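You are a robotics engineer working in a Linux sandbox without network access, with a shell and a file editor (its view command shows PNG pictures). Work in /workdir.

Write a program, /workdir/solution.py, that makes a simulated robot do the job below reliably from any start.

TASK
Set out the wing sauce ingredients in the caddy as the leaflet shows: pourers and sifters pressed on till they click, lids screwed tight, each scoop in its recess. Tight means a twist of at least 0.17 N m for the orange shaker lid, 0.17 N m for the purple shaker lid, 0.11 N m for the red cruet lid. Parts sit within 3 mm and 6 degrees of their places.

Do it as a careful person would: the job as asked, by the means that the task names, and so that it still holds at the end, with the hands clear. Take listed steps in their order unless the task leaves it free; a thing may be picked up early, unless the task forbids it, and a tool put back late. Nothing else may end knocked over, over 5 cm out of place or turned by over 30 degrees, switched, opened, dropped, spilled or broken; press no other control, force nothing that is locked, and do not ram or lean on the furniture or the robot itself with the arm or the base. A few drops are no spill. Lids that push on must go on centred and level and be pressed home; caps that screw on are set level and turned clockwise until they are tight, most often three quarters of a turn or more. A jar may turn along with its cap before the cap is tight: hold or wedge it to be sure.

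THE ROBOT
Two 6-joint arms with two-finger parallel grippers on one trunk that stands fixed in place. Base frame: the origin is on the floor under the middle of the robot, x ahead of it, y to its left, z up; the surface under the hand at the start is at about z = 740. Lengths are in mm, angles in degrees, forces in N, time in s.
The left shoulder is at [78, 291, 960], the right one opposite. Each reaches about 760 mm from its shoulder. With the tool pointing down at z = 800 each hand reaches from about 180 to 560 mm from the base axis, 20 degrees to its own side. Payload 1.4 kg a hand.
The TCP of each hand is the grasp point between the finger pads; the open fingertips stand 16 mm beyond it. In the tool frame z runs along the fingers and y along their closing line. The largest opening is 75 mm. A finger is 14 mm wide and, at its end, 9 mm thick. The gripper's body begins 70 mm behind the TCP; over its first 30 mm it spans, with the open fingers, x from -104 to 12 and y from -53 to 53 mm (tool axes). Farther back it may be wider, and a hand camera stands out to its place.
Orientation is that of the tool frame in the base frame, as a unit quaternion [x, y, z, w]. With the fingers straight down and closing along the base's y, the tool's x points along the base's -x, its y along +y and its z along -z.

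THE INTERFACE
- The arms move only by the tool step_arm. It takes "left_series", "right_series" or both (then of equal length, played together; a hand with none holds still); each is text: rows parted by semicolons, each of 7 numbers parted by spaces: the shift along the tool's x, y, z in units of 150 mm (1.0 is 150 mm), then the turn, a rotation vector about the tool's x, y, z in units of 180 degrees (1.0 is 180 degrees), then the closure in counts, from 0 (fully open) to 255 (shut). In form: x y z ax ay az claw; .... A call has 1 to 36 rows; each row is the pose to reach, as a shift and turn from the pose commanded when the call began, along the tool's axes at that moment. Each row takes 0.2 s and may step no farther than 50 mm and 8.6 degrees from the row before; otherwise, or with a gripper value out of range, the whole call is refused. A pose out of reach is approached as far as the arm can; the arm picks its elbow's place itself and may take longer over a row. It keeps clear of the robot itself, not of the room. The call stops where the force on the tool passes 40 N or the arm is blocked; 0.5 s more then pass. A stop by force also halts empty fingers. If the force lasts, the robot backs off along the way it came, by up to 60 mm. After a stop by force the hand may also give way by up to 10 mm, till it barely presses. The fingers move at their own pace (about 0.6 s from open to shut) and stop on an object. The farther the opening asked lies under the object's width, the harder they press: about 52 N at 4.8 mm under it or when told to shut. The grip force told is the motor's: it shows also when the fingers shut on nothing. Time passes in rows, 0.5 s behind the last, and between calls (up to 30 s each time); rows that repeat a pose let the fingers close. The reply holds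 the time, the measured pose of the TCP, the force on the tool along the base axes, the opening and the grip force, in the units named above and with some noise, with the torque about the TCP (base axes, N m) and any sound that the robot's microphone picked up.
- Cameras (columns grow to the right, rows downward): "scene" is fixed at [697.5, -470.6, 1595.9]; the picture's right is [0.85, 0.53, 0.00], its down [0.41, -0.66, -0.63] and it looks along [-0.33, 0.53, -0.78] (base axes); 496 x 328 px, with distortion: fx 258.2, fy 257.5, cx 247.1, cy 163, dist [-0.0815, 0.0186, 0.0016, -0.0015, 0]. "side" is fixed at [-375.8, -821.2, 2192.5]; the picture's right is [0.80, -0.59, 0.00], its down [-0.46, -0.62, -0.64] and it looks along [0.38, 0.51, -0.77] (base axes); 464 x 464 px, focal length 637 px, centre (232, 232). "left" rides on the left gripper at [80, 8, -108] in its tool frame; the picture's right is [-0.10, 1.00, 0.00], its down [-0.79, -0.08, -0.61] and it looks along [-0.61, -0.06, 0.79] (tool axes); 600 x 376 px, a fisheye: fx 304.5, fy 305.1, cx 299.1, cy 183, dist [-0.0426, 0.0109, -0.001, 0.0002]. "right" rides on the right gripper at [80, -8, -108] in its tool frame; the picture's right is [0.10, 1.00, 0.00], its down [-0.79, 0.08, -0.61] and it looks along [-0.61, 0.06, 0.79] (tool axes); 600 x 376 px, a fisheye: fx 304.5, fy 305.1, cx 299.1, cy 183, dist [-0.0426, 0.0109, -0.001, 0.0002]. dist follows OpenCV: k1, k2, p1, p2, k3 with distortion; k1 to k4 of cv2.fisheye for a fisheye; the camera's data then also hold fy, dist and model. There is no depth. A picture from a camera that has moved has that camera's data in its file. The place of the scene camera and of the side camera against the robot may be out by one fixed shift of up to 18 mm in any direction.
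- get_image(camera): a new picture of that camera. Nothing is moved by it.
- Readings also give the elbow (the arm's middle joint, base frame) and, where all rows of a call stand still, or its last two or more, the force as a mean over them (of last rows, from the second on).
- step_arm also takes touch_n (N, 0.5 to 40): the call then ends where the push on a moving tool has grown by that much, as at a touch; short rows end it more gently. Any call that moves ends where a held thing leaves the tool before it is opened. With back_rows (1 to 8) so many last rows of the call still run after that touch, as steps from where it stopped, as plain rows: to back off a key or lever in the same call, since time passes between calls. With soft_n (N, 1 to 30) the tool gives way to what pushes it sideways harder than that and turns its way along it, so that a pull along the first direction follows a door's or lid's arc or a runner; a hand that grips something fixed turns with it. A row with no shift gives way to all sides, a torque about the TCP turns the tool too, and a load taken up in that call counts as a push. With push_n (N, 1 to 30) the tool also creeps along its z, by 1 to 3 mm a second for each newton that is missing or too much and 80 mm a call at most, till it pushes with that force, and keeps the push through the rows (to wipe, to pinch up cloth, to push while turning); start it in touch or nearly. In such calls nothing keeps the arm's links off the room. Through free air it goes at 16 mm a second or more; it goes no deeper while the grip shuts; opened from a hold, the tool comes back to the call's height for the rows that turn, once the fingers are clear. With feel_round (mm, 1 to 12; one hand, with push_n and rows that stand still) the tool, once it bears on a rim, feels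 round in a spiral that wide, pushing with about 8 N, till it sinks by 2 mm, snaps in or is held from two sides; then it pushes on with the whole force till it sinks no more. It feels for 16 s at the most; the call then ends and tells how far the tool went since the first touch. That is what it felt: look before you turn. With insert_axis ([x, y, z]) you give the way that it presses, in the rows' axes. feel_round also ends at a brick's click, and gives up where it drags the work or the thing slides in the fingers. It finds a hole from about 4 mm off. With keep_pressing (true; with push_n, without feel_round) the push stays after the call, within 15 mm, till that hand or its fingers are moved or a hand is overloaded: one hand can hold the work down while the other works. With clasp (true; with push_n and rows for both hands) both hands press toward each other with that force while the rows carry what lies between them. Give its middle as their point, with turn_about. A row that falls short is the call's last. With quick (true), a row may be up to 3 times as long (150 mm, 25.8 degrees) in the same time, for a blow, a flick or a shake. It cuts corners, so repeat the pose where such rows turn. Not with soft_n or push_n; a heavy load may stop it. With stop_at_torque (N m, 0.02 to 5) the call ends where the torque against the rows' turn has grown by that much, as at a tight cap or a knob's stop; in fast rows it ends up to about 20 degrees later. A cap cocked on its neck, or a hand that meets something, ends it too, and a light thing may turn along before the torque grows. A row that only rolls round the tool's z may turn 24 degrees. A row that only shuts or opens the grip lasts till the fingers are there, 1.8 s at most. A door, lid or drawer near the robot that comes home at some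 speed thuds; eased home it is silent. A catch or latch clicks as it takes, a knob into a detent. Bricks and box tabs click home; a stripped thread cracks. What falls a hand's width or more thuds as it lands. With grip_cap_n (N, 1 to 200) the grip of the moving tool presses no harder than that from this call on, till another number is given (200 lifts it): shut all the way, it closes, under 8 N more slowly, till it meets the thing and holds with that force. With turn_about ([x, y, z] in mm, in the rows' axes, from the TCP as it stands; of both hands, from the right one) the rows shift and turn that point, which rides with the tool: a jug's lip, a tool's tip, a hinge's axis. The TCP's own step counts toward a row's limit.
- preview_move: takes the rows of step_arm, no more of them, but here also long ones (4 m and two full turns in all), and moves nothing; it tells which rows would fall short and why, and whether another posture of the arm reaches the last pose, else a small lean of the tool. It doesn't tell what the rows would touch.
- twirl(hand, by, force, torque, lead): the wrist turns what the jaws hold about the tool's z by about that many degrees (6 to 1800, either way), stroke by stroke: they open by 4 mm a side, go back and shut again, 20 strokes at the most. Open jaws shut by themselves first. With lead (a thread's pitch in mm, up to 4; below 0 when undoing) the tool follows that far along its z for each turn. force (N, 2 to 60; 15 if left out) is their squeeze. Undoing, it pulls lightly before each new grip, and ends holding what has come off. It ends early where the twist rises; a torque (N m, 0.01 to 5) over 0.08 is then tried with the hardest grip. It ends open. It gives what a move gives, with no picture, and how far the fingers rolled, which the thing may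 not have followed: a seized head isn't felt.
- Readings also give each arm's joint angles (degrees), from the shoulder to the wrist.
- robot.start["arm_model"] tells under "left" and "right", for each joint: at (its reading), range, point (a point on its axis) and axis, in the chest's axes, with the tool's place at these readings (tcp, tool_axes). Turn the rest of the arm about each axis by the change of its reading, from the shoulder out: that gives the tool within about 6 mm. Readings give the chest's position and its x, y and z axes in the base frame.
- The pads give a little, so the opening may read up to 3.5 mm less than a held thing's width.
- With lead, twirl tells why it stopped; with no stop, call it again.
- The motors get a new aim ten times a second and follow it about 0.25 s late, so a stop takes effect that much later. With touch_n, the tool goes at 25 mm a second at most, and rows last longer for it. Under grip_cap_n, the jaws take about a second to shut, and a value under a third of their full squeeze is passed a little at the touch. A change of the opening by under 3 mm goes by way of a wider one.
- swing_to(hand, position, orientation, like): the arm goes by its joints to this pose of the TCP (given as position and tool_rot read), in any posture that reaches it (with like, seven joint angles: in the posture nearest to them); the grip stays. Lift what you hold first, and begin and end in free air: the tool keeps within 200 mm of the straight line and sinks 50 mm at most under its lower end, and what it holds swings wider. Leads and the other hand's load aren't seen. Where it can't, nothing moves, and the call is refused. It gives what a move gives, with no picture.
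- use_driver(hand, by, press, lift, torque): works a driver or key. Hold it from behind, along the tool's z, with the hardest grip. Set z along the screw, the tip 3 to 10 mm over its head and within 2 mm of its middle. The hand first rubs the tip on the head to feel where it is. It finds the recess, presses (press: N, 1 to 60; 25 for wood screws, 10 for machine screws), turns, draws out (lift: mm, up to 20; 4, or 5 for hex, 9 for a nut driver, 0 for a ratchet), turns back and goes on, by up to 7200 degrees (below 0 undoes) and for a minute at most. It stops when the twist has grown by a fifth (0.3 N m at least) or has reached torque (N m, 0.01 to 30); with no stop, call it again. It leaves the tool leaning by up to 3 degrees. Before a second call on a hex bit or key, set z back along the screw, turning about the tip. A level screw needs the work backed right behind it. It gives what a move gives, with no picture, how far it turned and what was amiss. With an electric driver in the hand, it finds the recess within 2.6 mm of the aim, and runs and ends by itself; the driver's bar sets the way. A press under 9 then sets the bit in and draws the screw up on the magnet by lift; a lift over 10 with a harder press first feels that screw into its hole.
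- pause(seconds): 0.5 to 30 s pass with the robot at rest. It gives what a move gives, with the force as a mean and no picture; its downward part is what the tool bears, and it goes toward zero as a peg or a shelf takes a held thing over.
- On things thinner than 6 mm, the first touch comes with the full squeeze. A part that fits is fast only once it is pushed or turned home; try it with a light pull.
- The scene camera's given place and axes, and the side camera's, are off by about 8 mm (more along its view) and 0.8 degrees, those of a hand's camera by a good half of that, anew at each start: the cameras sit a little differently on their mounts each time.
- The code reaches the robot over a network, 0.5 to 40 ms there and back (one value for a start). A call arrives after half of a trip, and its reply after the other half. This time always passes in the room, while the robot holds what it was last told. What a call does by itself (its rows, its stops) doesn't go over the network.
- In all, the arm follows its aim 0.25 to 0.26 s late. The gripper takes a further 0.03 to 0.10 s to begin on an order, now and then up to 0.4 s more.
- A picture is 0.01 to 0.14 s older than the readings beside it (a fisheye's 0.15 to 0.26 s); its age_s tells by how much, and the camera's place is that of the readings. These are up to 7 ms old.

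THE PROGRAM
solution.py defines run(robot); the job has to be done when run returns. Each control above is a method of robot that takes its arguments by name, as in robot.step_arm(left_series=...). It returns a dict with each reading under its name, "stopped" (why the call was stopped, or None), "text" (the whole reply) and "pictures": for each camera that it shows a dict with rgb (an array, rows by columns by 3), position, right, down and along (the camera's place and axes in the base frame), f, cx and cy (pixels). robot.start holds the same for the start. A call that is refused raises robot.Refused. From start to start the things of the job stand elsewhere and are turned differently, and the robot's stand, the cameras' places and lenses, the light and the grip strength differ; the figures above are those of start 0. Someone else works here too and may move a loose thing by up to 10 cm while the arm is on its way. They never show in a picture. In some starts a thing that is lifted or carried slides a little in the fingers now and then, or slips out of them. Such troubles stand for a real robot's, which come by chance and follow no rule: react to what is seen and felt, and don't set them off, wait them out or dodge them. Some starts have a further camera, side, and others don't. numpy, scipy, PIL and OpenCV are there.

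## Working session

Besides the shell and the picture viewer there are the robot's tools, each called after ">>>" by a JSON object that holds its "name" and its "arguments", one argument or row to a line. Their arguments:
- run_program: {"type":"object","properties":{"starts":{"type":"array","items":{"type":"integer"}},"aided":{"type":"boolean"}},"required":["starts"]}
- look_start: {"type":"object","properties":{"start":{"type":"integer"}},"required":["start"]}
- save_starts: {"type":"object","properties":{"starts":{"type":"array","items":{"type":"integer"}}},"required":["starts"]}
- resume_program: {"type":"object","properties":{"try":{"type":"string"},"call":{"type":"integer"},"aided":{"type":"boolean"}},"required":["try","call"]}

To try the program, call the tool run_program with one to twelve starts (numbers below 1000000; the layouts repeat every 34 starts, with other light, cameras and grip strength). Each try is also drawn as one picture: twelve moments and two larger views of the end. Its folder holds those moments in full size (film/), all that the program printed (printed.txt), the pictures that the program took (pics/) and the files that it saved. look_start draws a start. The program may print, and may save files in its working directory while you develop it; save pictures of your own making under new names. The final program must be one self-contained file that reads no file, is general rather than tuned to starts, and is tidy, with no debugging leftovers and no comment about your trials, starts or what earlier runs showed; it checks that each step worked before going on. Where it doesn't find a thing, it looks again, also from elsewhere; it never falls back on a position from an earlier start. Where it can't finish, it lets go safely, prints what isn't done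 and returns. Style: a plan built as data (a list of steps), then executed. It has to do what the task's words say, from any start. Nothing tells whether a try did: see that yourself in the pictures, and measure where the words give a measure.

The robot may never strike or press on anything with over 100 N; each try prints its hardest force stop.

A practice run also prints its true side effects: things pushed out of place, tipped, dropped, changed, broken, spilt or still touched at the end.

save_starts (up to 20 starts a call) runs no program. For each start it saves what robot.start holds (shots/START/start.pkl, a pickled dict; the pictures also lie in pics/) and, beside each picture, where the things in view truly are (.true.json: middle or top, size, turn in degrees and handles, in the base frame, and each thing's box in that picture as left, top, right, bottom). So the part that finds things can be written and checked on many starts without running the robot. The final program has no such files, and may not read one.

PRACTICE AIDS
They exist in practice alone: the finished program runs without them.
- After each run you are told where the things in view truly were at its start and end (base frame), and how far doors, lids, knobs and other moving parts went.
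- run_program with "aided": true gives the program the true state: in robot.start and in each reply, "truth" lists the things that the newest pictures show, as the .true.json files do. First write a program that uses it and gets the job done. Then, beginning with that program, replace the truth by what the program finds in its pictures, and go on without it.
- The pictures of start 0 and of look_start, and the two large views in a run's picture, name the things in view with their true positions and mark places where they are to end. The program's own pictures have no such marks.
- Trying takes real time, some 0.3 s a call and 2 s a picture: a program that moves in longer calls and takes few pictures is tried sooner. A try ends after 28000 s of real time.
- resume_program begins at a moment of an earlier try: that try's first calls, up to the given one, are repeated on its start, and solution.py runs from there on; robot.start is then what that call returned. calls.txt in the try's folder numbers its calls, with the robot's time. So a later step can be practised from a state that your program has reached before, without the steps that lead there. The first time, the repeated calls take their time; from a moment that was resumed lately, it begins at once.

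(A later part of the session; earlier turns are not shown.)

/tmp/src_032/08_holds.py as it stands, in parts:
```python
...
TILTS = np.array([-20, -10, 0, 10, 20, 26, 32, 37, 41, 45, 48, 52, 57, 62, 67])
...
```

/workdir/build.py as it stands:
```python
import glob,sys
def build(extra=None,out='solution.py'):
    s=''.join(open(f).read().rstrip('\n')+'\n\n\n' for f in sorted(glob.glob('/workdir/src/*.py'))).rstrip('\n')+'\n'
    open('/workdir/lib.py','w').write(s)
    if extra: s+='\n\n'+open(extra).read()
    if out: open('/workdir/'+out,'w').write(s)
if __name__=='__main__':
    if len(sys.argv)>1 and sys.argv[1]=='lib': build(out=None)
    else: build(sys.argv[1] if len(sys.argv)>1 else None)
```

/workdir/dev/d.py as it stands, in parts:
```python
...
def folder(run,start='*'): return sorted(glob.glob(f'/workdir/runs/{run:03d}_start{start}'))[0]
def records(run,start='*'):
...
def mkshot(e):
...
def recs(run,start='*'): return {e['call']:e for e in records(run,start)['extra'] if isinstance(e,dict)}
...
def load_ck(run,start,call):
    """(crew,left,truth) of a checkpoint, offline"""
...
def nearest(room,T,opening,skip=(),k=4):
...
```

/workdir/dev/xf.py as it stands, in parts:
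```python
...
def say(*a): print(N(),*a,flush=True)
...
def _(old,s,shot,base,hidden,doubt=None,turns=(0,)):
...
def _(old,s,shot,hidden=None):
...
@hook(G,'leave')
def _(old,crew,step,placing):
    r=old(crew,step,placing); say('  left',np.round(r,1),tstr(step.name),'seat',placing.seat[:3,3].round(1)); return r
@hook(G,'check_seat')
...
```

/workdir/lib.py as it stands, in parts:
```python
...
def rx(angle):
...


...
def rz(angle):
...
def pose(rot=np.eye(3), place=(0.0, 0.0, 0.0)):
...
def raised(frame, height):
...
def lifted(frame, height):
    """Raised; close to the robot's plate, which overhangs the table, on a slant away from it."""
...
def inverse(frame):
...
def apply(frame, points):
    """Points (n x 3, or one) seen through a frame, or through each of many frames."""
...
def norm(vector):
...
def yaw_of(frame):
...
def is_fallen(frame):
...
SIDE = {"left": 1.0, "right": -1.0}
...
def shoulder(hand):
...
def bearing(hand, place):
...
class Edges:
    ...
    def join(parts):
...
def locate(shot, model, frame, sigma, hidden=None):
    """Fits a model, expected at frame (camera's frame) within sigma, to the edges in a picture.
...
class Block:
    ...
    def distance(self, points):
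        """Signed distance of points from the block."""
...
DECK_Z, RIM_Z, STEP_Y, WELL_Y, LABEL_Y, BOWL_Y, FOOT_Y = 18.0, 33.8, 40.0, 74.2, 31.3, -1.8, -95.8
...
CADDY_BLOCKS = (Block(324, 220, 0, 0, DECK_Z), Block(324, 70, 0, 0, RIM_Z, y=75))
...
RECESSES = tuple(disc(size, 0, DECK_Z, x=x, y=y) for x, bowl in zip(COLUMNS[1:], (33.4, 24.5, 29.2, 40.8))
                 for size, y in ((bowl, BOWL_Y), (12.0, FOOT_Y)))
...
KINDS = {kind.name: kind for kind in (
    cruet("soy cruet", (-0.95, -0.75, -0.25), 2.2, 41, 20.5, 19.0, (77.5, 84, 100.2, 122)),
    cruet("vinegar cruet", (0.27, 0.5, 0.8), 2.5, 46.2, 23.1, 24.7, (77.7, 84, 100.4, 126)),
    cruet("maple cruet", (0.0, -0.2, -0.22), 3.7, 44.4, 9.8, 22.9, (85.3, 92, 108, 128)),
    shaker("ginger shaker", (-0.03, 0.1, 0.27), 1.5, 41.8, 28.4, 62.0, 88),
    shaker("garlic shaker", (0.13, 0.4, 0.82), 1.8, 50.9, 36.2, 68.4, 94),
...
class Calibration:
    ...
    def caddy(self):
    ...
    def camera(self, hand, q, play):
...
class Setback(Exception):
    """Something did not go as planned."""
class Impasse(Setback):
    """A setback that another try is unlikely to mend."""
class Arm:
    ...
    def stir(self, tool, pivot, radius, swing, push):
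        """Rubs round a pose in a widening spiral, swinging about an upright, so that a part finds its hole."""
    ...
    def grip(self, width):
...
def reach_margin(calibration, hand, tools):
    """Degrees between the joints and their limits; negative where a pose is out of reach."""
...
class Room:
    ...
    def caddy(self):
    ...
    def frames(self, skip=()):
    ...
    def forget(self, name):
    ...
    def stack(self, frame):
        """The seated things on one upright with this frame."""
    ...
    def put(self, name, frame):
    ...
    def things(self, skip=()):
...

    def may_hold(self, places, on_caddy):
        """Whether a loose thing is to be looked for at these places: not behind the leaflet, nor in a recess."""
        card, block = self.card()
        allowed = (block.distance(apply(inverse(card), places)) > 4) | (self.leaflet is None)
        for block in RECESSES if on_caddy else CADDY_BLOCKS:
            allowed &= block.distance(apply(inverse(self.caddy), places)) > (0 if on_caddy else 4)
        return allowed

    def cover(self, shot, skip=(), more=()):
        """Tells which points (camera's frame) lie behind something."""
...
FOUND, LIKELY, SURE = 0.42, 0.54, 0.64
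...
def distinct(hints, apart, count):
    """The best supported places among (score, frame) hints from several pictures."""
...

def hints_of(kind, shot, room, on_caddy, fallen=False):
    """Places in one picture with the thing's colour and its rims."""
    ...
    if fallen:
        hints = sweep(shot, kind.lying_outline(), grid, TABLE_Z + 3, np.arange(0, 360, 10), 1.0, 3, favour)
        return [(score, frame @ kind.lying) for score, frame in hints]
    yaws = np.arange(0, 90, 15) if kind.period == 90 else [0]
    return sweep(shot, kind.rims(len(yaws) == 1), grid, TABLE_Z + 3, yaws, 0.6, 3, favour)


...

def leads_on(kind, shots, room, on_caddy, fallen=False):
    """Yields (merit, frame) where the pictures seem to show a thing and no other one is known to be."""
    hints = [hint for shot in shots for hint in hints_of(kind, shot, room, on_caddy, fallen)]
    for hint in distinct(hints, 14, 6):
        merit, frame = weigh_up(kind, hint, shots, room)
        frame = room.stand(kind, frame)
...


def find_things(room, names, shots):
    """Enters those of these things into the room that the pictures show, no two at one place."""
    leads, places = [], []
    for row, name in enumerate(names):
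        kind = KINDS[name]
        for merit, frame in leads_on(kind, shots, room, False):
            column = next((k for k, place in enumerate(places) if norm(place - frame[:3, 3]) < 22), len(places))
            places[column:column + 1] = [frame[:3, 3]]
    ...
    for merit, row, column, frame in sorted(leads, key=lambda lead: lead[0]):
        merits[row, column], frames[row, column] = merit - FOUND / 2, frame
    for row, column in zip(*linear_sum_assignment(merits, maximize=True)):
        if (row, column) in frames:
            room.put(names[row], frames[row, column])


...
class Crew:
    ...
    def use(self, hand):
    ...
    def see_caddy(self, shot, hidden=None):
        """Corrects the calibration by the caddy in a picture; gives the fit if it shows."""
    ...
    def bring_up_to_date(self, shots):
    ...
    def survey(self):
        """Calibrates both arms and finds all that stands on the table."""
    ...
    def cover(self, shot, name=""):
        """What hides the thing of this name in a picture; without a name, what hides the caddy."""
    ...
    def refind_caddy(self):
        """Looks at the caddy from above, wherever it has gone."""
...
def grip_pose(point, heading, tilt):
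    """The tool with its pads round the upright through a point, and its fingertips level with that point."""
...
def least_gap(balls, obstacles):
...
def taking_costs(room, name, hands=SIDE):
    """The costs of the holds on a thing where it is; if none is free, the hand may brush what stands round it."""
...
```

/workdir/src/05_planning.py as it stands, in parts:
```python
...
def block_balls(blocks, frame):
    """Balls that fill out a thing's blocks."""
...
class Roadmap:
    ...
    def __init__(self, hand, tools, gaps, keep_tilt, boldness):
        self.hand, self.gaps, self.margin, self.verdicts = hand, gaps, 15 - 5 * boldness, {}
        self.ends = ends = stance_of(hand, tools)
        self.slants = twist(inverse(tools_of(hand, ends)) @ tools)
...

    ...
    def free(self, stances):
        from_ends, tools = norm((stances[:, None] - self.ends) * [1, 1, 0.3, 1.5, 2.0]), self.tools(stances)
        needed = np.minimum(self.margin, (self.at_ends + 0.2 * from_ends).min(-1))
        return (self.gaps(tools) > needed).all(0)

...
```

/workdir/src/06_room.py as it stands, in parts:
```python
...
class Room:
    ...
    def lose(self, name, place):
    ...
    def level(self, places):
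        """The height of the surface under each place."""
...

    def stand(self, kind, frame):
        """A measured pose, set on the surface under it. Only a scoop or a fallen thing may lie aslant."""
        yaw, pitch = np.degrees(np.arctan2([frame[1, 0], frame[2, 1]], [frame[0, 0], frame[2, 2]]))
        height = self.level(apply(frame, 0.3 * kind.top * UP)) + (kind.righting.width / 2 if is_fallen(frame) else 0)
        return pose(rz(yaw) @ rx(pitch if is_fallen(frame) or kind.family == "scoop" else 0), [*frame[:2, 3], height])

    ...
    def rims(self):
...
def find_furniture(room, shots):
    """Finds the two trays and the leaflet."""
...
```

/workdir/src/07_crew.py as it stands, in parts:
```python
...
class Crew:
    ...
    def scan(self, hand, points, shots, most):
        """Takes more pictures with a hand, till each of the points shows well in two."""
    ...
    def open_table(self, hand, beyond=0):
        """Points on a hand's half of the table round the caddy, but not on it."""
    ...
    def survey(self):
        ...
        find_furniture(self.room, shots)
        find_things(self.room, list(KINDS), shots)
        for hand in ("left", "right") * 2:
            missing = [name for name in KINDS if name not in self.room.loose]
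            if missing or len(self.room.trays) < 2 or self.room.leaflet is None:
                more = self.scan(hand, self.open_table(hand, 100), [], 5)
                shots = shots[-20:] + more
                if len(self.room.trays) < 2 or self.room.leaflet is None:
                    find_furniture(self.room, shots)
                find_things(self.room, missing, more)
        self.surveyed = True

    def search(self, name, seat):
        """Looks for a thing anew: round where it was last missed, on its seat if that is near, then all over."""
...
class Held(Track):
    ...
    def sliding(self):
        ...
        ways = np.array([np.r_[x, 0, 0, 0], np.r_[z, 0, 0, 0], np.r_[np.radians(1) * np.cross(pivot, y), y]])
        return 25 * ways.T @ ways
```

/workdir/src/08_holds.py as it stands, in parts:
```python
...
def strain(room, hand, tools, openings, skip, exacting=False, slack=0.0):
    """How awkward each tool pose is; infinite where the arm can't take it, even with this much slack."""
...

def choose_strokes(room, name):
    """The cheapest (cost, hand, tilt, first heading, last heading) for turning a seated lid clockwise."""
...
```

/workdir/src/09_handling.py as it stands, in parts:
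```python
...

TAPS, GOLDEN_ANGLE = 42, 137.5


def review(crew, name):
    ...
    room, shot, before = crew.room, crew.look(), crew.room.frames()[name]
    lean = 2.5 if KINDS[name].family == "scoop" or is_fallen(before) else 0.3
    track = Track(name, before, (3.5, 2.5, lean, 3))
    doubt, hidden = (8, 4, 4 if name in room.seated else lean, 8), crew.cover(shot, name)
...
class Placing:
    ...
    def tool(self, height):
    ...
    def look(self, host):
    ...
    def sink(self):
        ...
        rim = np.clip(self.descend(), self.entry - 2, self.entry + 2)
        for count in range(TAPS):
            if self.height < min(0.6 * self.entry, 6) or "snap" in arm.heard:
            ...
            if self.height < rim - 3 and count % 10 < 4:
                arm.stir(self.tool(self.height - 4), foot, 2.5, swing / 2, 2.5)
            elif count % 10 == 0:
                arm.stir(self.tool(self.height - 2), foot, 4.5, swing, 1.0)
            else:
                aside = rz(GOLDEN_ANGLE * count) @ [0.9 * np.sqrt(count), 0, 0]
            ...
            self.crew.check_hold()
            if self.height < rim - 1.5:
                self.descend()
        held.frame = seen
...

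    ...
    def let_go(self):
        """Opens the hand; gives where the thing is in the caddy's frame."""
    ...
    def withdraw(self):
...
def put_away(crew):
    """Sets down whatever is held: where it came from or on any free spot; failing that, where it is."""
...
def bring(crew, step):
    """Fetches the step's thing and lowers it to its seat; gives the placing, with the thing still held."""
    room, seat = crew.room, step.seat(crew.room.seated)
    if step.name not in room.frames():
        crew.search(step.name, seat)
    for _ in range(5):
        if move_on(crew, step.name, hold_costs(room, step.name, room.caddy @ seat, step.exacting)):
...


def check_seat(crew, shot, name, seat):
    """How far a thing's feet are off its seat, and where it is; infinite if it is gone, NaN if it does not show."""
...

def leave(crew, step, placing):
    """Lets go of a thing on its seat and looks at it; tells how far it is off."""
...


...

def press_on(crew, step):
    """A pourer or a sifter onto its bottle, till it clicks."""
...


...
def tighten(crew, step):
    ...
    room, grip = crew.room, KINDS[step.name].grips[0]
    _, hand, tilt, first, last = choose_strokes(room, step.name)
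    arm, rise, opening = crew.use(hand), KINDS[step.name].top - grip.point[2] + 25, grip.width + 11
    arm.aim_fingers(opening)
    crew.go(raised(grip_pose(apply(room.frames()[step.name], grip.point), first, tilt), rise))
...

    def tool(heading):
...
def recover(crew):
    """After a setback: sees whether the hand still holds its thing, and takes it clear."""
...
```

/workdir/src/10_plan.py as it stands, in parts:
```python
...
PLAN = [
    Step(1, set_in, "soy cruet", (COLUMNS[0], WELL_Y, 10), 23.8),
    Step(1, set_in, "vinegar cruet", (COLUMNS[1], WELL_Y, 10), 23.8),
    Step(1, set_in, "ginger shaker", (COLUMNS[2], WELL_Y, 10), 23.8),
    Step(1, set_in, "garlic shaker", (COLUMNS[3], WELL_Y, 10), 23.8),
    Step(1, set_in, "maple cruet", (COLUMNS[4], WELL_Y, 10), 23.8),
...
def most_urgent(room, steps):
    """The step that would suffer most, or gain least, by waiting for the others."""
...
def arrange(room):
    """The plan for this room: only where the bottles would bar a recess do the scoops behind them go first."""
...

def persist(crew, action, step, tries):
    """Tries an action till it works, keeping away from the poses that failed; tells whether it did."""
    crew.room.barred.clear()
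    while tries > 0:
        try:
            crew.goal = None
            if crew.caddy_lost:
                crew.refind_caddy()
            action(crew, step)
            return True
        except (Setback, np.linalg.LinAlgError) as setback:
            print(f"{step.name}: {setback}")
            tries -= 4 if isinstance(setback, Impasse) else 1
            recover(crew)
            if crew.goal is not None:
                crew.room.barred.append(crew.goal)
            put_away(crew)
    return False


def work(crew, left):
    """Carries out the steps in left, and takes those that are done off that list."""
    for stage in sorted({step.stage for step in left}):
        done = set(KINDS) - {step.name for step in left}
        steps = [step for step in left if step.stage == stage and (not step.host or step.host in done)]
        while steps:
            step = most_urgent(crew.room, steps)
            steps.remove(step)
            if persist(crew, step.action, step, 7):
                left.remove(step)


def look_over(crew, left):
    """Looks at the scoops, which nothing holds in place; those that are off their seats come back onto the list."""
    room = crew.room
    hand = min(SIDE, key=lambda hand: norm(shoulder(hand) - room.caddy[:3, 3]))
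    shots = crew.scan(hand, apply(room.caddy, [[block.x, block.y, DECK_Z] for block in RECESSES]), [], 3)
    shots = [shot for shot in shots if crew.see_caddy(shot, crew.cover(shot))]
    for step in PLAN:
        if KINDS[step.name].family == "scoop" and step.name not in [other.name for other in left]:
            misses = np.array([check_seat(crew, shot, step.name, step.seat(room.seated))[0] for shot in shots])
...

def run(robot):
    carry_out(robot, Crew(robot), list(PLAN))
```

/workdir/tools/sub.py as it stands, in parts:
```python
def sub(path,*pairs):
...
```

```bash
cd /workdir && cat > /tmp/s1.py <<'E'
import os
rows=[]
for f in sorted(glob.glob('/workdir/runs/03[47]_start*')):
    run=int(f.split('/')[-1][:3]); st=f.split('start')[-1]
    R=recs(run,st)
    for c,e in R.items():
        for x in e['fits']:
            if 'scoop' in x[0] and x[0]==e['tag'] and x[4] and x[3]>0.7 and x[6] and x[6]['tilt']==0:
                S=mkshot(e); K=KINDS[x[0]]; F=S.camera@x[1]
                if F[2,3]>750: continue
                fit=locate(S,K.edges,x[1],np.array([3,3,3,4,4,3.]))
                G=S.camera@fit.frame; eye=inverse(G)@S.camera
                rows.append((x[0],np.degrees(np.arctan2(G[2,1],G[2,2])),np.degrees(np.arcsin(-G[2,0])),np.degrees(np.arctan2(eye[1,3]+40,eye[0,3])),eye[2,3],fit.support,run,int(st),c))
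pickle.dump(rows,open('/tmp/rows.pkl','wb'))
for n in KINDS:
    r=np.array([x[1:6] for x in rows if x[0]==n])
    if len(r):
        print(n,len(r),'pitch med %.1f sd %.1f roll med %.1f sd %.1f'%(np.median(r[:,0]),r[:,0].std(),np.median(r[:,1]),r[:,1].std()))
        for lo in (-180,-90,0,90):
            k=(r[:,2]>=lo)&(r[:,2]<lo+90)
            if k.any(): print('   eye az',lo,k.sum(),np.median(r[k],0))
E
./py < /tmp/s1.py
```

```text
half teaspoon scoop 46 pitch med -1.1 sd 1.2 roll med 0.9 sd 1.7
   eye az -180 25 [ -1.2    1.68 -93.94 142.16   0.71]
   eye az -90 15 [ -1.08   0.76 -86.89 118.67   0.69]
   eye az 90 6 [ -0.79  -1.54  94.31 149.03   0.74]
teaspoon scoop 53 pitch med -0.3 sd 1.1 roll med 0.9 sd 1.7
   eye az -180 20 [ -0.85   2.45 -95.07 137.34   0.71]
   eye az -90 29 [ -0.28   0.72 -88.24 136.8    0.7 ]
   eye az 90 4 [  0.59   0.34  95.87 131.3    0.68]
half tablespoon scoop 52 pitch med -0.8 sd 1.2 roll med 0.4 sd 1.9
   eye az -180 30 [ -0.83   1.06 -94.42 123.87   0.72]
   eye az -90 16 [ -0.89   0.32 -88.36 126.6    0.68]
   eye az 90 6 [ -0.4   -1.01  94.17 150.27   0.7 ]
tablespoon scoop 45 pitch med -0.7 sd 1.3 roll med 0.0 sd 1.5
   eye az -180 16 [ -0.6   -0.47 -96.17 102.54   0.69]
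   eye az -90 22 [ -1.25   0.67 -86.67 150.28   0.71]
   eye az 0 1 [ 0.21 -0.42 59.55 94.26  0.68]
   eye az 90 6 [  1.25  -0.21  95.82 146.47   0.78]
```

```bash
cd /workdir && cp -r src dev/old/src_037 && cat tools/sub.py && cat src/03_calibration.py | sed -n 1,110p
```

```text
def sub(path,*pairs):
    path='/workdir/'+path; s=open(path).read()
    for a,b in zip(pairs[::2],pairs[1::2]):
        assert s.count(a)==1,(path,a,s.count(a))
        s=s.replace(a,b)
    open(path,'w').write(s)
def between(path,a,b,new):
    path='/workdir/'+path; s=open(path).read(); i=s.index(a); j=s.index(b,i) if b else len(s)
    open(path,'w').write(s[:i]+new+s[j:])
# ---------------------------------------------------------------------------- calibration

# How the true arm may differ from its readings: (count, deviation) of each kind of error.
ARM_ERRORS = {"base_shift": (3, 5.0), "base_lean": (2, 0.8), "zero": (6, 2.0), "sag": (3, 0.8), "slack": (6, 0.12),
              "length": (3, 0.7), "lens_shift": (3, 4.0), "lens_turn": (3, 0.35), "drift": (6, 0.07)}
ERROR_SIGMA = np.concatenate([[sigma] * count for count, sigma in ARM_ERRORS.values()])
ERROR_SPLITS = np.cumsum([count for count, _ in ARM_ERRORS.values()])[:-1]


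def true_camera(hand, q, play, errors):
    """Where a hand's camera truly is at these joint readings; play is the side each gear lies on."""
    e, side = dict(zip(ARM_ERRORS, np.split(errors, ERROR_SPLITS, -1))), SIDE[hand]
    tool, chain = forward(hand, q)
    elbow, wrist, gripper = (norm((place - chain[..., 0, :])[..., :2])
                             for place in (chain[..., 1, :], chain[..., 2, :], apply(tool, (-44, 0, -110))))
    elbow = elbow * np.sign(q[..., 1])
    levers = np.stack([(gripper + 0.9 * wrist + 1.2 * elbow) / 1000, (gripper + 0.9 * wrist - 1.9 * elbow) / 500,
                       (gripper - wrist) / 100], -1)
    q = q + e["zero"] + e["slack"] * play + e["drift"]
    q[..., 1:4] += e["sag"] * levers
    rot = rx(e["base_lean"][..., 0]) @ ry(e["base_lean"][..., 1]) @ rz(-side * q[..., 0])
    place = shoulder(hand) + e["base_shift"] + rot @ [20.0, 0, 0]
    for k, (angle, link) in enumerate(((q[..., 1], UPPER_ARM), (q[..., 2] - 90, FOREARM), (q[..., 3] - 90, WRIST))):
        rot = rot @ ry(angle)
        place = place + rot @ link + e["length"][..., k:k + 1] * (rot @ unit(np.array(link)))
    rot = rot @ rx(side * (q[..., 4] - 90)) @ rz(side * q[..., 5])
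    return pose(rot @ DOWN, place + rot @ HAND) @ nominal_mount(hand) @ pose(turn(e["lens_turn"]), e["lens_shift"])


class Calibration:
    """A Kalman filter over both arms' errors and the caddy's place, fed by pictures of the caddy."""

    def __init__(self):
        size = len(ERROR_SIGMA)
        self.part = {hand: slice(k * size, (k + 1) * size) for k, hand in enumerate(SIDE)}
        self.sigma = np.r_[ERROR_SIGMA, ERROR_SIGMA, 300.0, 300.0, 90.0]
        self.state, self.covariance = np.zeros(len(self.sigma)), np.diag(self.sigma ** 2)
        self.mount = {hand: nominal_mount(hand) for hand in SIDE}
        self.last = {}

    @staticmethod
    def _caddy(state):
        return pose(rz(state[..., -1]), np.stack([state[..., -3], state[..., -2], TABLE_Z + 0 * state[..., -1]], -1))

    @property
    def caddy(self):
        return self._caddy(self.state)

    def camera(self, hand, q, play):
        return true_camera(hand, q, play, self.state[self.part[hand]])

    def tool(self, hand, q, play):
        return self.camera(hand, q, play) @ inverse(self.mount[hand])

    def readings(self, hand, tools, guess=None, play=0.0):
        """What the motors read when the tool is truly at these poses; the better the guess, the closer."""
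        q = joints_for(hand, tools) if guess is None else guess
        return joints_for(hand, forward(hand, q)[0] @ inverse(self.tool(hand, q, play)) @ tools)

    def travel(self, hand, q):
        """The small errors that no model explains fade and come anew as the arm moves."""
        moved = np.abs(q - self.last.get(hand, q))
        keep = np.exp(-moved / 8 - norm(moved) / 40)
        drift = np.arange(self.part[hand].stop - 6, self.part[hand].stop)
        self.state[drift] *= keep
        self.covariance[drift] *= keep[:, None]
        self.covariance[:, drift] *= keep
        self.covariance[drift, drift] += (1 - keep ** 2) * self.sigma[drift] ** 2 + 0.01 ** 2
        self.last[hand] = q

    def loosen(self, shift_by, turn_by):
        """The caddy may have moved by about this much."""
        self.covariance = self.covariance + np.diag(np.r_[0 * self.sigma[3:], shift_by, shift_by, turn_by] ** 2)

    def _view(self, shot, around):
        """The caddy in the camera's frame at a state, and how its twist goes with the state."""
        states = around + np.vstack([np.zeros(len(around)), 1e-3 * np.eye(len(around))])
        views = inverse(true_camera(shot.hand, shot.joints, shot.play, states[:, self.part[shot.hand]]))
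        views = views @ self._caddy(states)
        return views[0], twist(inverse(views[0]) @ views[1:]).T / 1e-3

    def expect(self, shot):
        self.travel(shot.hand, shot.joints)
        view, slope = self._view(shot, self.state)
        return view, slope @ self.covariance @ slope.T

    def update(self, shot, fit, around=None):
        self.travel(shot.hand, shot.joints)
        around = self.state if around is None else around
        view, slope = self._view(shot, around)
        miss = twist(inverse(view) @ fit.frame) - slope @ (self.state - around)
        noise = 2 * np.linalg.inv(fit.information + 1e-4 * np.eye(6))
        gain = self.covariance @ slope.T @ np.linalg.inv(slope @ self.covariance @ slope.T + noise)
        self.state = self.state + gain @ miss
        self.covariance = self.covariance - gain @ slope @ self.covariance
        self.covariance = (self.covariance + self.covariance.T) / 2

    def start_over(self, sightings):
        """Solves anew from (shot, fit) pairs, however far the arms are out."""
        caddy = sightings[0][0].camera @ sightings[0][1].frame
        around = np.r_[np.zeros(len(self.sigma) - 3), caddy[:2, 3], yaw_of(caddy)]
        for _ in range(3):
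            self.state = np.r_[np.zeros(len(around) - 3), around[-3:]]
            self.covariance, self.last = np.diag(self.sigma ** 2), {}
            for shot, fit in sightings:
                self.update(shot, fit, around)
            around = self.state


def cover_gripper(shot, mount, margin=2.5):
```

```bash
cd /workdir && sed -n 1,94p src/01_vision.py; cat dev/x_common.py
```

```text
# ---------------------------------------------------------------------------- pictures


def sample(image, uv, mode=cv2.INTER_LINEAR):
    """Image values at the pixel places uv (... x 2); zero outside."""
    flat = np.asarray(uv, np.float32).reshape(-1, 2)
    count = len(flat)
    flat = np.concatenate([flat, np.zeros((-count % 1024 or 1024 * (count == 0), 2), np.float32)])
    values = cv2.remap(image, flat.reshape(-1, 1024, 2), None, mode)
    return values.reshape((-1,) + image.shape[2:])[:count].reshape(np.shape(uv)[:-1] + image.shape[2:])


class Shot:
    """One picture of a hand's fisheye camera."""

    def __init__(self, picture, hand, opening=75.0):
        self.hand, self.opening = hand, opening
        self.rgb = picture["rgb"].astype(np.float32)
        self.focal = np.array([picture["f"], picture["fy"]])
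        self.centre = np.array([picture["cx"], picture["cy"]])
        self.dist = np.array(picture["dist"], float)
        axes = Rotation.from_matrix(np.array([picture[k] for k in ("right", "down", "along")], float).T)
        self.camera = pose(axes.as_matrix(), picture["position"])
        self.joints = joints_for(hand, self.camera @ inverse(nominal_mount(hand)))
        rows, columns = np.indices(self.rgb.shape[:2])
        self.lit = np.hypot(columns - self.centre[0], rows - self.centre[1]) < 1.02 * self.focal[0]
        self.lit[:2] = self.lit[-2:] = self.lit[:, :2] = self.lit[:, -2:] = False
        self.clear = self.lit.astype(np.uint8)

    def project(self, points):
        """Pixels of points given in the camera's frame."""
        radius = np.hypot(points[..., 0], points[..., 1]) + 1e-9
        angle = np.arctan2(radius, points[..., 2])
        bent = angle * (1 + np.polyval(np.r_[self.dist[::-1], 0], np.minimum(angle, 1.6) ** 2))
        return points[..., :2] * (bent / radius)[..., None] * self.focal + self.centre

    def rays(self, uv):
        flat = (np.asarray(uv, float) - self.centre) / self.focal
        angle = bent = norm(flat) + 1e-9
        for _ in range(6):
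            angle = bent / (1 + np.polyval(np.r_[self.dist[::-1], 0], angle ** 2))
        return np.concatenate([flat * (np.sin(angle) / bent)[..., None], np.cos(angle)[..., None]], -1)

    def pixels(self, points):
        """Pixels of points given in the base frame."""
        return self.project((points - self.camera[:3, 3]) @ self.camera[:3, :3])

    def on_plane(self, uv, height):
        """Where the rays of these pixels meet a level plane."""
        rays = self.rays(uv) @ self.camera[:3, :3].T
        return self.camera[:3, 3] + rays * ((height - self.camera[2, 3]) / np.minimum(rays[..., 2], -1e-3))[..., None]

    def quality(self, points, cameras=None):
        """How well points on the table show, from this camera or from others like it; 1 is good."""
        cameras = self.camera if cameras is None else cameras
        seen = apply(inverse(cameras), points)
        clear = sample(cv2.erode(self.clear, np.ones((25, 25), np.uint8)), self.project(seen), cv2.INTER_NEAREST)
        back, above = points[:, 0] - cameras[..., 0, 3, None], cameras[..., 2, 3, None] - points[:, 2]
        past_plate = back * (PLATE_Z - points[:, 2]) < (points[:, 0] - PLATE_X) * above
        return 300.0 * clear * past_plate * above / norm(seen) ** 2


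@lru_cache(maxsize=6)
def slopes(shot, blur):
    """Colour gradients along columns and rows, as parts of the local brightness."""
    soft = cv2.GaussianBlur(shot.rgb, (0, 0), blur)
    level = cv2.GaussianBlur(cv2.transform(shot.rgb, np.full((3, 3), 1 / 3)), (0, 0), blur + 1) + 25
    return [cv2.Sobel(soft, cv2.CV_32F, dx, 1 - dx, scale=(blur + 0.6) / 8) / level for dx in (1, 0)]


@dataclass
class Edges:
    """Sample points on a model's edges: place, direction, the way inward, colour step and weight."""
    places: np.ndarray
    along: np.ndarray
    inward: np.ndarray
    step: np.ndarray
    weight: np.ndarray

    def __getitem__(self, chosen):
        return Edges(*(column[chosen] for column in vars(self).values()))

    def __len__(self):
        return len(self.places)

    @staticmethod
    def of(places, along, inward, step=(0, 0, 0), weight=1.0):
        """A step of zero stands for any change of colour."""
        full = [np.broadcast_to(np.asarray(v, float), places.shape) for v in (along, inward, step)]
        return Edges(places, *full[:2], unit(full[2]), np.broadcast_to(weight, len(places)))

    @staticmethod
    def join(parts):
        return Edges(*(np.concatenate(columns) for columns in zip(*(vars(p).values() for p in parts))))
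import sys,pickle,types,os,time; sys.path.insert(0,'/workdir/dev')
from rec import Recorder
cv2.setNumThreads(1)
_m=types.ModuleType('solmod'); sys.modules['solmod']=_m
_own=Shot.__module__
def _register():
    for k,v in list(globals().items()):
        if isinstance(v,type) and v.__module__ in(_own,'solmod'): v.__module__='solmod'; setattr(_m,k,v)
class _P(pickle.Pickler):
    def persistent_id(s,o): return ("step",o.name,o.stage) if isinstance(o,Step) else "robot" if isinstance(o,Recorder) else ('kind',o.name) if isinstance(o,Kind) else ('lens',o.hand) if isinstance(o,Shot) else None
def checkpoint(robot,name,state):
    _register(); os.makedirs('ck',exist_ok=True); n=robot.base+len(robot.log)
    with open(f'ck/{n}.pkl','wb') as f: _P(f).dump((state,robot.truth))
    print('CK',n,name)
def restore(robot,path):
    _register(); first=pickle.load(open(os.path.dirname(path)+'/lens.pkl','rb'))
    class U(pickle.Unpickler):
        def persistent_load(s,p):
            if p=='robot': return robot
            if p[0]=="kind": return KINDS[p[1]]
            if p[0]=="step": return replace(next(x for x in PLAN if x.name==p[1]),stage=p[2])
            S=Shot(first[p[1]],p[1]); cover_gripper(S,nominal_mount(p[1])); return S
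    state,truth=U(open(path,'rb')).load(); robot.truth={**truth,**robot.truth}; robot.base=int(os.path.basename(path)[:-4]); robot.first=first; keep_lens(robot); return state
def keep_lens(robot):
    os.makedirs('ck',exist_ok=True); pickle.dump(robot.first or {h:robot.start['pictures'][h] for h in SIDE},open('ck/lens.pkl','wb'))
_look=Arm.look
def _dev_look(a):
    S=_look(a); r=a.robot; S.call=r.base+len(r.log); os.makedirs('sh',exist_ok=True)
    cv2.imwrite(f'sh/{S.call}.png',S.rgb[...,::-1].astype(np.uint8),[cv2.IMWRITE_PNG_COMPRESSION,1])
    S.rec=dict(call=S.call,tag=r.tag,hand=S.hand,focal=S.focal,centre=S.centre,dist=S.dist,joints=S.joints,play=S.play,opening=S.opening,camera=S.camera,mount=a.calibration.mount[S.hand],fits=[]); r.extra.append(S.rec); return S
Arm.look=_dev_look
```

```bash
cd /workdir && PYTHONPATH=$PYTHONPATH:/workdir/tools python3 - <<'E'
from sub import sub,between
sub('src/06_room.py',
'''    def may_hold(self, places, on_caddy):
        """Whether a loose thing is to be looked for at these places: not behind the leaflet, nor in a recess."""
        card, block = self.card()
        allowed = (block.distance(apply(inverse(card), places)) > 4) | (self.leaflet is None)
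        for block in RECESSES if on_caddy else CADDY_BLOCKS:
            allowed &= block.distance(apply(inverse(self.caddy), places)) > (0 if on_caddy else 4)
        return allowed
''','''    def may_hold(self, places, on_caddy):
        """Whether a loose thing is to be looked for at these places: not behind the leaflet, nor where others are."""
        taken = [(self.caddy, block) for block in (RECESSES if on_caddy else CADDY_BLOCKS)]
        taken += [(frame, replace(block, low=-50)) for frame, block in self.things() if not is_fallen(frame)]
        taken += [] if self.leaflet is None else [self.card()]
        return np.all([block.distance(apply(inverse(frame), places)) > 3 for frame, block in taken], 0)
''',
'def hints_of(kind, shot, room, on_caddy, fallen=False):','def hints_of(kind, shot, room, on_caddy, fallen, count):',
'np.arange(0, 360, 10), 1.0, 3, favour)','np.arange(0, 360, 10), 1.0, count, favour)',
'yaws, 0.6, 3, favour)','yaws, 0.6, count, favour)',
'''def leads_on(kind, shots, room, on_caddy, fallen=False):
    """Yields (merit, frame) where the pictures seem to show a thing and no other one is known to be."""
    hints = [hint for shot in shots for hint in hints_of(kind, shot, room, on_caddy, fallen)]
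    for hint in distinct(hints, 14, 6):
''','''def leads_on(kind, shots, room, on_caddy, fallen=False, count=6):
    """Yields (merit, frame) where the pictures seem to show a thing and no other one is known to be.

    Each picture gives count hints.
    """
    hints = [hint for shot in shots for hint in hints_of(kind, shot, room, on_caddy, fallen, count)]
    for hint in distinct(hints, 14, 2 * count):
''',
'''def find_things(room, names, shots):
    """Enters those of these things into the room that the pictures show, no two at one place."""
    leads, places = [], []
    for row, name in enumerate(names):
        kind = KINDS[name]
        for merit, frame in leads_on(kind, shots, room, False):
''','''def find_things(room, names, shots, count):
    """Enters these things where the pictures show them, no two at one place; gives those that remain in doubt."""
    leads, places = [], []
    for name in names:
        room.forget(name)
    for row, name in enumerate(names):
        kind = KINDS[name]
        for merit, frame in leads_on(kind, shots, room, False, count=count):
''',
'''        merits[row, column], frames[row, column] = merit - FOUND / 2, frame
    for row, column in zip(*linear_sum_assignment(merits, maximize=True)):
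        if (row, column) in frames:
            room.put(names[row], frames[row, column])
''','''        merits[row, column], frames[row, column] = merit, frame
    chosen = list(zip(*linear_sum_assignment(np.maximum(merits - FOUND / 2, 0), maximize=True)))
    for row, column in set(chosen) & set(frames):
        room.put(names[row], frames[row, column])
    sure = [names[row] for row, column in chosen if merits[row, column] > LIKELY]
    return [name for name in names if name not in sure]
''')
E
python3 build.py lib; cat > /tmp/s2.py <<'E'
import lib,os,sys
cv2.setNumThreads(1)
def survey_data(run,st):
    L=records(run,st); f=folder(run,st); c=min(int(x.split('/')[-1][:-4]) for x in glob.glob(f+'/ck/[0-9]*.pkl'))
    crew,left,truth=load_ck(run,st,c); shots=[mkshot(e) for e in L['extra'] if isinstance(e,dict) and e['call']<=c]
    crew.bring_up_to_date(shots); return crew,shots,c
def bench(run,st):
    crew,shots,c=survey_data(run,st); room=crew.room; T=frames(int(st),crew.calibration); room.loose={}
    t=time.time(); d=find_things(room,list(KINDS),shots,3); t1=time.time()-t
    err=lambda n: 999 if n not in room.loose else norm((room.loose[n]-T[n])[:2,3]) if n in T else 0
    s=f'{run} {st} n{len(shots)} {t1:.0f}s doubt {[(n[:9],round(err(n))) for n in d]} wrong {[(n[:9],round(err(n))) for n in KINDS if err(n)>10 and n not in d]}'
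    if d:
        t=time.time(); d=find_things(room,d,shots,6); s+=f' -> {time.time()-t:.0f}s doubt {[(n[:9],round(err(n))) for n in d]} wrong {[(n[:9],round(err(n))) for n in KINDS if err(n)>10 and n not in d]}'
    print(s,flush=True)
F=[(int(f.split('/')[-1][:3]),f.split('start')[-1]) for f in sorted(glob.glob('/workdir/runs/03[47]_start*'))][::-1]
for r,s in F[int(os.environ['K'])::2]: bench(r,s)
E
(K=0 OMP_NUM_THREADS=1 OPENBLAS_NUM_THREADS=1 ./py < /tmp/s2.py > /tmp/b0.txt 2>&1 &  K=1 OMP_NUM_THREADS=1 OPENBLAS_NUM_THREADS=1 ./py < /tmp/s2.py > /tmp/b1.txt 2>&1 &) ; sleep 1; echo started
```

```text
started
```

```bash
cd /workdir && PYTHONPATH=$PYTHONPATH:/workdir/tools python3 - <<'E'
from sub import sub,between
sub('src/05_planning.py',
'''        self.hand, self.gaps, self.margin, self.verdicts = hand, gaps, 15 - 5 * boldness, {}
''','''        self.hand, self.gaps, self.verdicts = hand, gaps, {}
        self.margins = np.array([[(28, 15, 5)[boldness]], [15 - 5 * boldness], [15 - 5 * boldness]])
''','np.minimum(self.margin, ','np.minimum(self.margins, ')
sub('src/07_crew.py',
'''        find_things(self.room, list(KINDS), shots)
        for hand in ("left", "right") * 2:
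            missing = [name for name in KINDS if name not in self.room.loose]
            if missing or len(self.room.trays) < 2 or self.room.leaflet is None:
                more = self.scan(hand, self.open_table(hand, 100), [], 5)
                shots = shots[-20:] + more
                if len(self.room.trays) < 2 or self.room.leaflet is None:
                    find_furniture(self.room, shots)
                find_things(self.room, missing, more)
''','''        doubtful = find_things(self.room, list(KINDS), shots, 3)
        for hand in ("left", "right") * 2:
            unfurnished = len(self.room.trays) < 2 or self.room.leaflet is None
            if doubtful or unfurnished:
                shots += self.scan(hand, self.open_table(hand, 100), [], 4)
                if unfurnished:
                    find_furniture(self.room, shots)
                doubtful = find_things(self.room, doubtful, shots, 6)
''',
'''        return 25 * ways.T @ ways''','''        ways *= [[2.5], [2.5], [8]] if self.kind.family == "scoop" else 5
        return ways.T @ ways''')
sub('src/06_room.py',
'''    def stand(self, kind, frame):
        """A measured pose, set on the surface under it. Only a scoop or a fallen thing may lie aslant."""
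''','''    def may_lean(self, kind, frame):
        """Only a fallen thing may lie aslant, or a scoop that reaches over a rim, a step or a recess."""
        if kind.family != "scoop":
            return is_fallen(frame)
        balls, recesses = block_balls(kind.solids, frame), [(self.caddy, block) for block in RECESSES]
        return np.ptp(self.level(balls[:, :3])) > 0 or least_gap(balls, self.rims() + recesses) < 1

    def stand(self, kind, frame):
        """A measured pose, set on the surface under it."""
''',
'''rx(pitch if is_fallen(frame) or kind.family == "scoop" else 0)''','''rx(pitch * self.may_lean(kind, frame))''')
sub('src/09_handling.py',
'''    lean = 2.5 if KINDS[name].family == "scoop" or is_fallen(before) else 0.3
''','''    lean = 2.5 if room.may_lean(KINDS[name], before) else 0.3
''',
'''TAPS, GOLDEN_ANGLE = 42, 137.5
''','''TAPS = {"bottle": 42, "pourer": 32, "sifter": 32, "lid": 32, "scoop": 14}
GOLDEN_ANGLE = 137.5
''',
'for count in range(TAPS):','for count in range(TAPS[held.kind.family]):',
'''                arm.stir(self.tool(self.height - 4), foot, 2.5, swing / 2, 2.5)
''','''                arm.stir(self.tool(self.height - 4), foot, 2.5, swing / 2, 2.5)
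            elif self.height < self.entry - 4 and held.kind.family == "lid":
                return  # Its thread may have taken, and lifting it would lift the bottle.
''',
'''            if self.height < rim - 1.5:
''','''            if self.height < rim - 1.5 or arm.push < 1:
''')
between('src/09_handling.py','def leave(','def press_on','''def leave(crew, step, placing, tolerance=3.5):
    """Lets go of a thing on its seat and looks at it; tells whether it sits right."""
    room, frame, seat = crew.room, placing.let_go(), placing.seat
    room.seated[step.name] = seat
    placing.withdraw()
    expected = pose(rz(yaw_of(frame)), seat[:3, 3]) if KINDS[step.name].period == 90 else seat
    miss, frame = check_seat(crew, crew.look(), step.name, expected)
    if miss == np.inf:
        room.lose(step.name, apply(room.caddy, seat[:3, 3]))
        raise Setback("it is not on its seat")
    if miss > tolerance and step.name not in room.fast:
        room.seated[step.name] = raised(frame, max(seat[2, 3] - frame[2, 3], 0))
        return False
    room.seated[step.name] = pose(rz(yaw_of(frame)), [*(frame if miss < 3.5 else seat)[:2, 3], seat[2, 3]])
    return True


def set_in(crew, step):
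    """A bottle into its well, or a scoop into its recess."""
    if not leave(crew, step, bring(crew, step), 8 if KINDS[step.name].family == "bottle" else 3.5):
        raise Setback("it does not sit right")


''')
sub('src/09_handling.py',
'''    if step.name not in room.frames():
        crew.search(step.name, seat)
''','''    if step.name in room.loose and not np.isfinite(taking_costs(room, step.name).min()):
        room.lose(step.name, room.loose[step.name][:3, 3])
    if step.name not in room.frames():
        crew.search(step.name, seat)
''')
sub('dev/xf.py','''def _(old,crew,step,placing):
    r=old(crew,step,placing); say('  left',np.round(r,1),''','''def _(old,crew,step,placing,*a):
    r=old(crew,step,placing,*a); say('  left',r,''')
E
cat /tmp/b0.txt /tmp/b1.txt; grep -n "orange" runs/037_start66/dev.txt | head -20 | cut -c1-150
```

```text
1:65 survey [536. 143. -84.] trays 2 leaf True soy:2 vinegar:2 maple:1 ginger:1 garlic:2 blue:3 beige:3 yellow:2 white:1 red:? orange:2 purple:2 hts:1
269:508    see orange NO sup 0.00 seen 0.00 ch [0. 0. 0. 0. 0. 0.] lean 0.0 err [0.4 2.7 0.7]
360:CK 800 before orange shaker lid
361:800 take orange right
363:804    see orange ok sup 0.96 seen 1.00 ch [-1.6  0.5  0.1  0.  -0.   0. ] lean 0.0 err [-0.   1.5  0.1]
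366:808    see orange ok sup 0.93 seen 1.00 ch [ 0.1 -0.5 -0.2  0.  -0.1 -0. ] lean 0.1 err [ 0.4  1.6 -0.1]
368:814    see orange ok sup 0.97 seen 0.68 ch [ 0.6  0.2  0.5  0.  -0.1  0. ] lean 0.2 err [0.3 1.7 0.4]
371:818    see orange ok sup 0.91 seen 0.68 ch [ 0.   0.   0.1  0.  -0.1  0. ] lean 0.0 err [0.5 0.2 0.5]
373:821    see orange ok sup 0.88 seen 0.68 ch [ 0.  -0.1  0.  -0.  -0.   0. ] lean 0.3 err [ 0.9 -0.1  0. ]
377:828 take orange left
379:832    see orange ok sup 0.93 seen 1.00 ch [-0.6  1.4  0.6 -0.1 -0.   0. ] lean 0.1 err [-0.3  0.1  0.6]
380:836    see orange ok sup 0.77 seen 1.00 ch [ 0.3  0.2  0.1 -0.  -0.   0. ] lean 0.1 err [-0.6  0.3  0.8]
382:841    see orange ok sup 0.73 seen 0.68 ch [ 0.2 -0.2  0.4 -0.  -0.   0. ] lean 0.1 err [-0.1 -0.2  1.2]
385:845    see orange ok sup 0.87 seen 0.68 ch [ 0.  -0.   0.2 -0.1 -0.1  0. ] lean 0.2 err [-1.8 -0.6  1.2]
388:848    see orange ok sup 0.78 seen 0.53 ch [ 0.   0.1 -0.  -0.1 -0.   0. ] lean 0.2 err [-2.5  0.1  0.5]
402:867    see orange ok sup 0.91 seen 0.68 ch [-0.4  0.5  0.  -0.1 -0.1  0. ] lean 0.1 err [1.4 0.1 0. ]
403:867   check_seat orange 0.7
405:CK 867 tighten orange shaker lid
407:orange shaker lid: no hand can turn it
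408:CK 868 tighten orange shaker lid
```

```bash
cd /workdir && sleep 20; cat /tmp/b0.txt /tmp/b1.txt; ./py <<'E'
crew,left,truth=load_ck(37,66,867); room=crew.room; name='orange shaker lid'
kind,frame=KINDS[name],room.frames()[name]; point=apply(frame,kind.grips[0].point); skip=room.stack(frame)
for hand in SIDE:
  for tilt in (26,32,37,41,45,52):
    hs=np.arange(-80,81,10); T=grip_pose(point,bearing(hand,point)+hs,np.full(len(hs),tilt))
    reach=reach_margin(room.calibration,hand,np.array([T,lifted(T,50)])).min(0)
    if reach.max()<-6: continue
    print(hand,tilt,' '.join(f'{h}:{r:.0f}/'+'%.0f%s'%[(g,n[:3]) for g,n,_ in nearest(room,t,kind.grips[0].width+11,skip) if 'floor' not in n][0] for h,r,t in zip(hs,reach,T) if r>-6))
t=nearest(room,grip_pose(point,bearing('left',point)+15,np.array(37)),53.3,skip); print(t)
E
```

```text
37 79 n28 80s doubt [('beige pou', 999)] wrong [] -> 9s doubt [('beige pou', 727)] wrong []
37 78 n24 73s doubt [] wrong []
left 32 -40:2/8bei -30:13/0bei -20:18/-4bei -10:21/-4bei 0:22/-4bei 10:21/-2bei 20:17/1bei 30:10/0bei 40:-4/0pur
left 37 -50:4/5bei -40:19/3bei -30:27/-5bei -20:32/-9bei -10:35/-6bei 0:35/-6bei 10:34/-1bei 20:31/1bei 30:25/0pur 40:16/-1pur 50:-2/0pur
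left 41 -50:16/1bei -40:28/0bei -30:36/-9bei -20:40/-11bei -10:43/-8bei 0:44/-7bei 10:43/-1bei 20:39/0bei 30:34/-0pur 40:26/-1pur 50:12/-1pur
left 45 -60:3/-3bei -50:24/-3bei -40:35/-3bei -30:43/-12bei -20:48/-12bei -10:50/-10bei 0:51/-6bei 10:50/-1bei 20:47/0bei 30:42/-0pur 40:34/-2pur 50:21/-1pur
left 52 -60:17/-11bei -50:35/-9bei -40:43/-6bei -30:51/-17bei -20:59/-12vin -10:61/-10bei 0:62/-3bei 10:61/-1bei 20:58/1bei 30:49/-0pur 40:42/-3pur 50:33/-2pur 60:13/0pur
[(np.float64(-0.2), 'beige pourer', [-11.0, 42.0, -20.0, 4.0]), (np.float64(1.5), 'purple shake', [-14.0, -36.0, 3.0, 2.0]), (np.float64(3.3), 'vinegar crue', [-11.0, 42.0, -20.0, 4.0]), (np.float64(3.9), 'beige pourer', [-30.0, 47.0, -37.0, 6.0])]
```

```bash
cd /workdir && PYTHONPATH=$PYTHONPATH:/workdir/tools python3 - <<'E'
from sub import sub,between
between('src/08_holds.py','def choose_strokes',None,'''def stroke_options(room, name, opening, slack):
    """Yields (cost, hand, tilt, first heading, last heading) for turning a seated lid clockwise."""
    frame = room.frames()[name]
    point = apply(frame, KINDS[name].grips[0].point)
    for hand in SIDE:
        headings = bearing(hand, point) + np.arange(-100, 101, 5)
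        tools = grip_pose(point, *np.meshgrid(headings, TILTS)).reshape(-1, 4, 4)
        costs = strain(room, hand, tools, opening, room.stack(frame), True, slack).reshape(len(TILTS), -1)
        for span in (20, 30, 40, 60, 80, 100, 120):
            worst = sliding_window_view(costs, span // 5 + 1, 1).max(-1) + 80 / span
            row, column = np.unravel_index(worst.argmin(), worst.shape)
            yield worst.min(), hand, TILTS[row], headings[column] + span, headings[column]


def choose_strokes(room, name):
    """The opening of the hand and the best strokes for a lid; where room is short, the hand opens less."""
    for spare, slack in ((11, 0.0), (7, 0.0), (7, 2.5)):
        opening = KINDS[name].grips[0].width + spare
        cost, *strokes = min(stroke_options(room, name, opening, slack))
        if np.isfinite(cost):
            return opening, *strokes
    raise Impasse("no hand can turn it")
''')
sub('src/09_handling.py','''    _, hand, tilt, first, last = choose_strokes(room, step.name)
    arm, rise, opening = crew.use(hand), KINDS[step.name].top - grip.point[2] + 25, grip.width + 11
''','''    opening, hand, tilt, first, last = choose_strokes(room, step.name)
    arm, rise = crew.use(hand), KINDS[step.name].top - grip.point[2] + 25
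''')
between('src/10_plan.py','def persist(','def run(','''def persist(crew, action, step, tries):
    """Tries an action till it works, keeping away from the poses that failed; tells whether it did."""
    for _ in range(tries):
        try:
            crew.goal = None
            if crew.caddy_lost:
                crew.refind_caddy()
            action(crew, step)
            return True
        except (Setback, np.linalg.LinAlgError) as setback:
            print(f"{step.name}: {setback}")
            recover(crew)
            if crew.goal is not None:
                crew.room.barred.append((step.name, *crew.goal))
            put_away(crew)
            if isinstance(setback, Impasse):
                break
    return False


def look_over(crew, left):
    """Looks at the scoops, which nothing holds in place; those that are off their seats come back onto the list."""
    room = crew.room
    hand = min(SIDE, key=lambda hand: norm(shoulder(hand) - room.caddy[:3, 3]))
    shots = crew.scan(hand, apply(room.caddy, [[block.x, block.y, DECK_Z] for block in RECESSES]), [], 3)
    shots = [shot for shot in shots if crew.see_caddy(shot, crew.cover(shot))]
    for step in PLAN:
        if KINDS[step.name].family == "scoop" and step.name not in [other.name for other in left]:
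            seat = step.seat(room.seated)
            misses = np.array([check_seat(crew, shot, step.name, seat)[0] for shot in shots])
            if (misses > 5).any() and not (misses <= 5).any():
                print(f"{step.name}: it has not stayed in its recess")
                room.lose(step.name, apply(room.caddy, seat[:3, 3]))
                left.append(step)


def work(crew, left, stage):
    """One round of the steps that are left up to this stage; takes those that are done off the list."""
    steps = [step for step in left if step.stage <= stage]
    while ready := [step for step in steps if step.host not in [other.name for other in left]]:
        earliest = [step for step in ready if step.stage == min(other.stage for other in ready)]
        step = most_urgent(crew.room, earliest)
        steps.remove(step)
        if persist(crew, step.action, step, TRIES):
            left.remove(step)


def carry_out(crew, left):
    if not crew.surveyed:
        crew.survey()
        left[:] = arrange(crew.room)
    for step in left:
        if step.stage > 1 and not crew.room.seated:
            persist(crew, bring_forward, step, 3)
    for stage in range(LAST_STAGE + 1):
        for _ in range(ROUNDS):
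            work(crew, left, stage)
            if stage == LAST_STAGE:
                look_over(crew, left)
            if all(step.stage > stage for step in left):
                break


''')
E
sed -n '/^def run/,$p' src/10_plan.py; cat /tmp/b0.txt /tmp/b1.txt
```

```text
def run(robot):
    carry_out(robot, Crew(robot), list(PLAN))
37 79 n28 80s doubt [('beige pou', 999)] wrong [] -> 9s doubt [('beige pou', 727)] wrong []
37 78 n24 73s doubt [] wrong []
```

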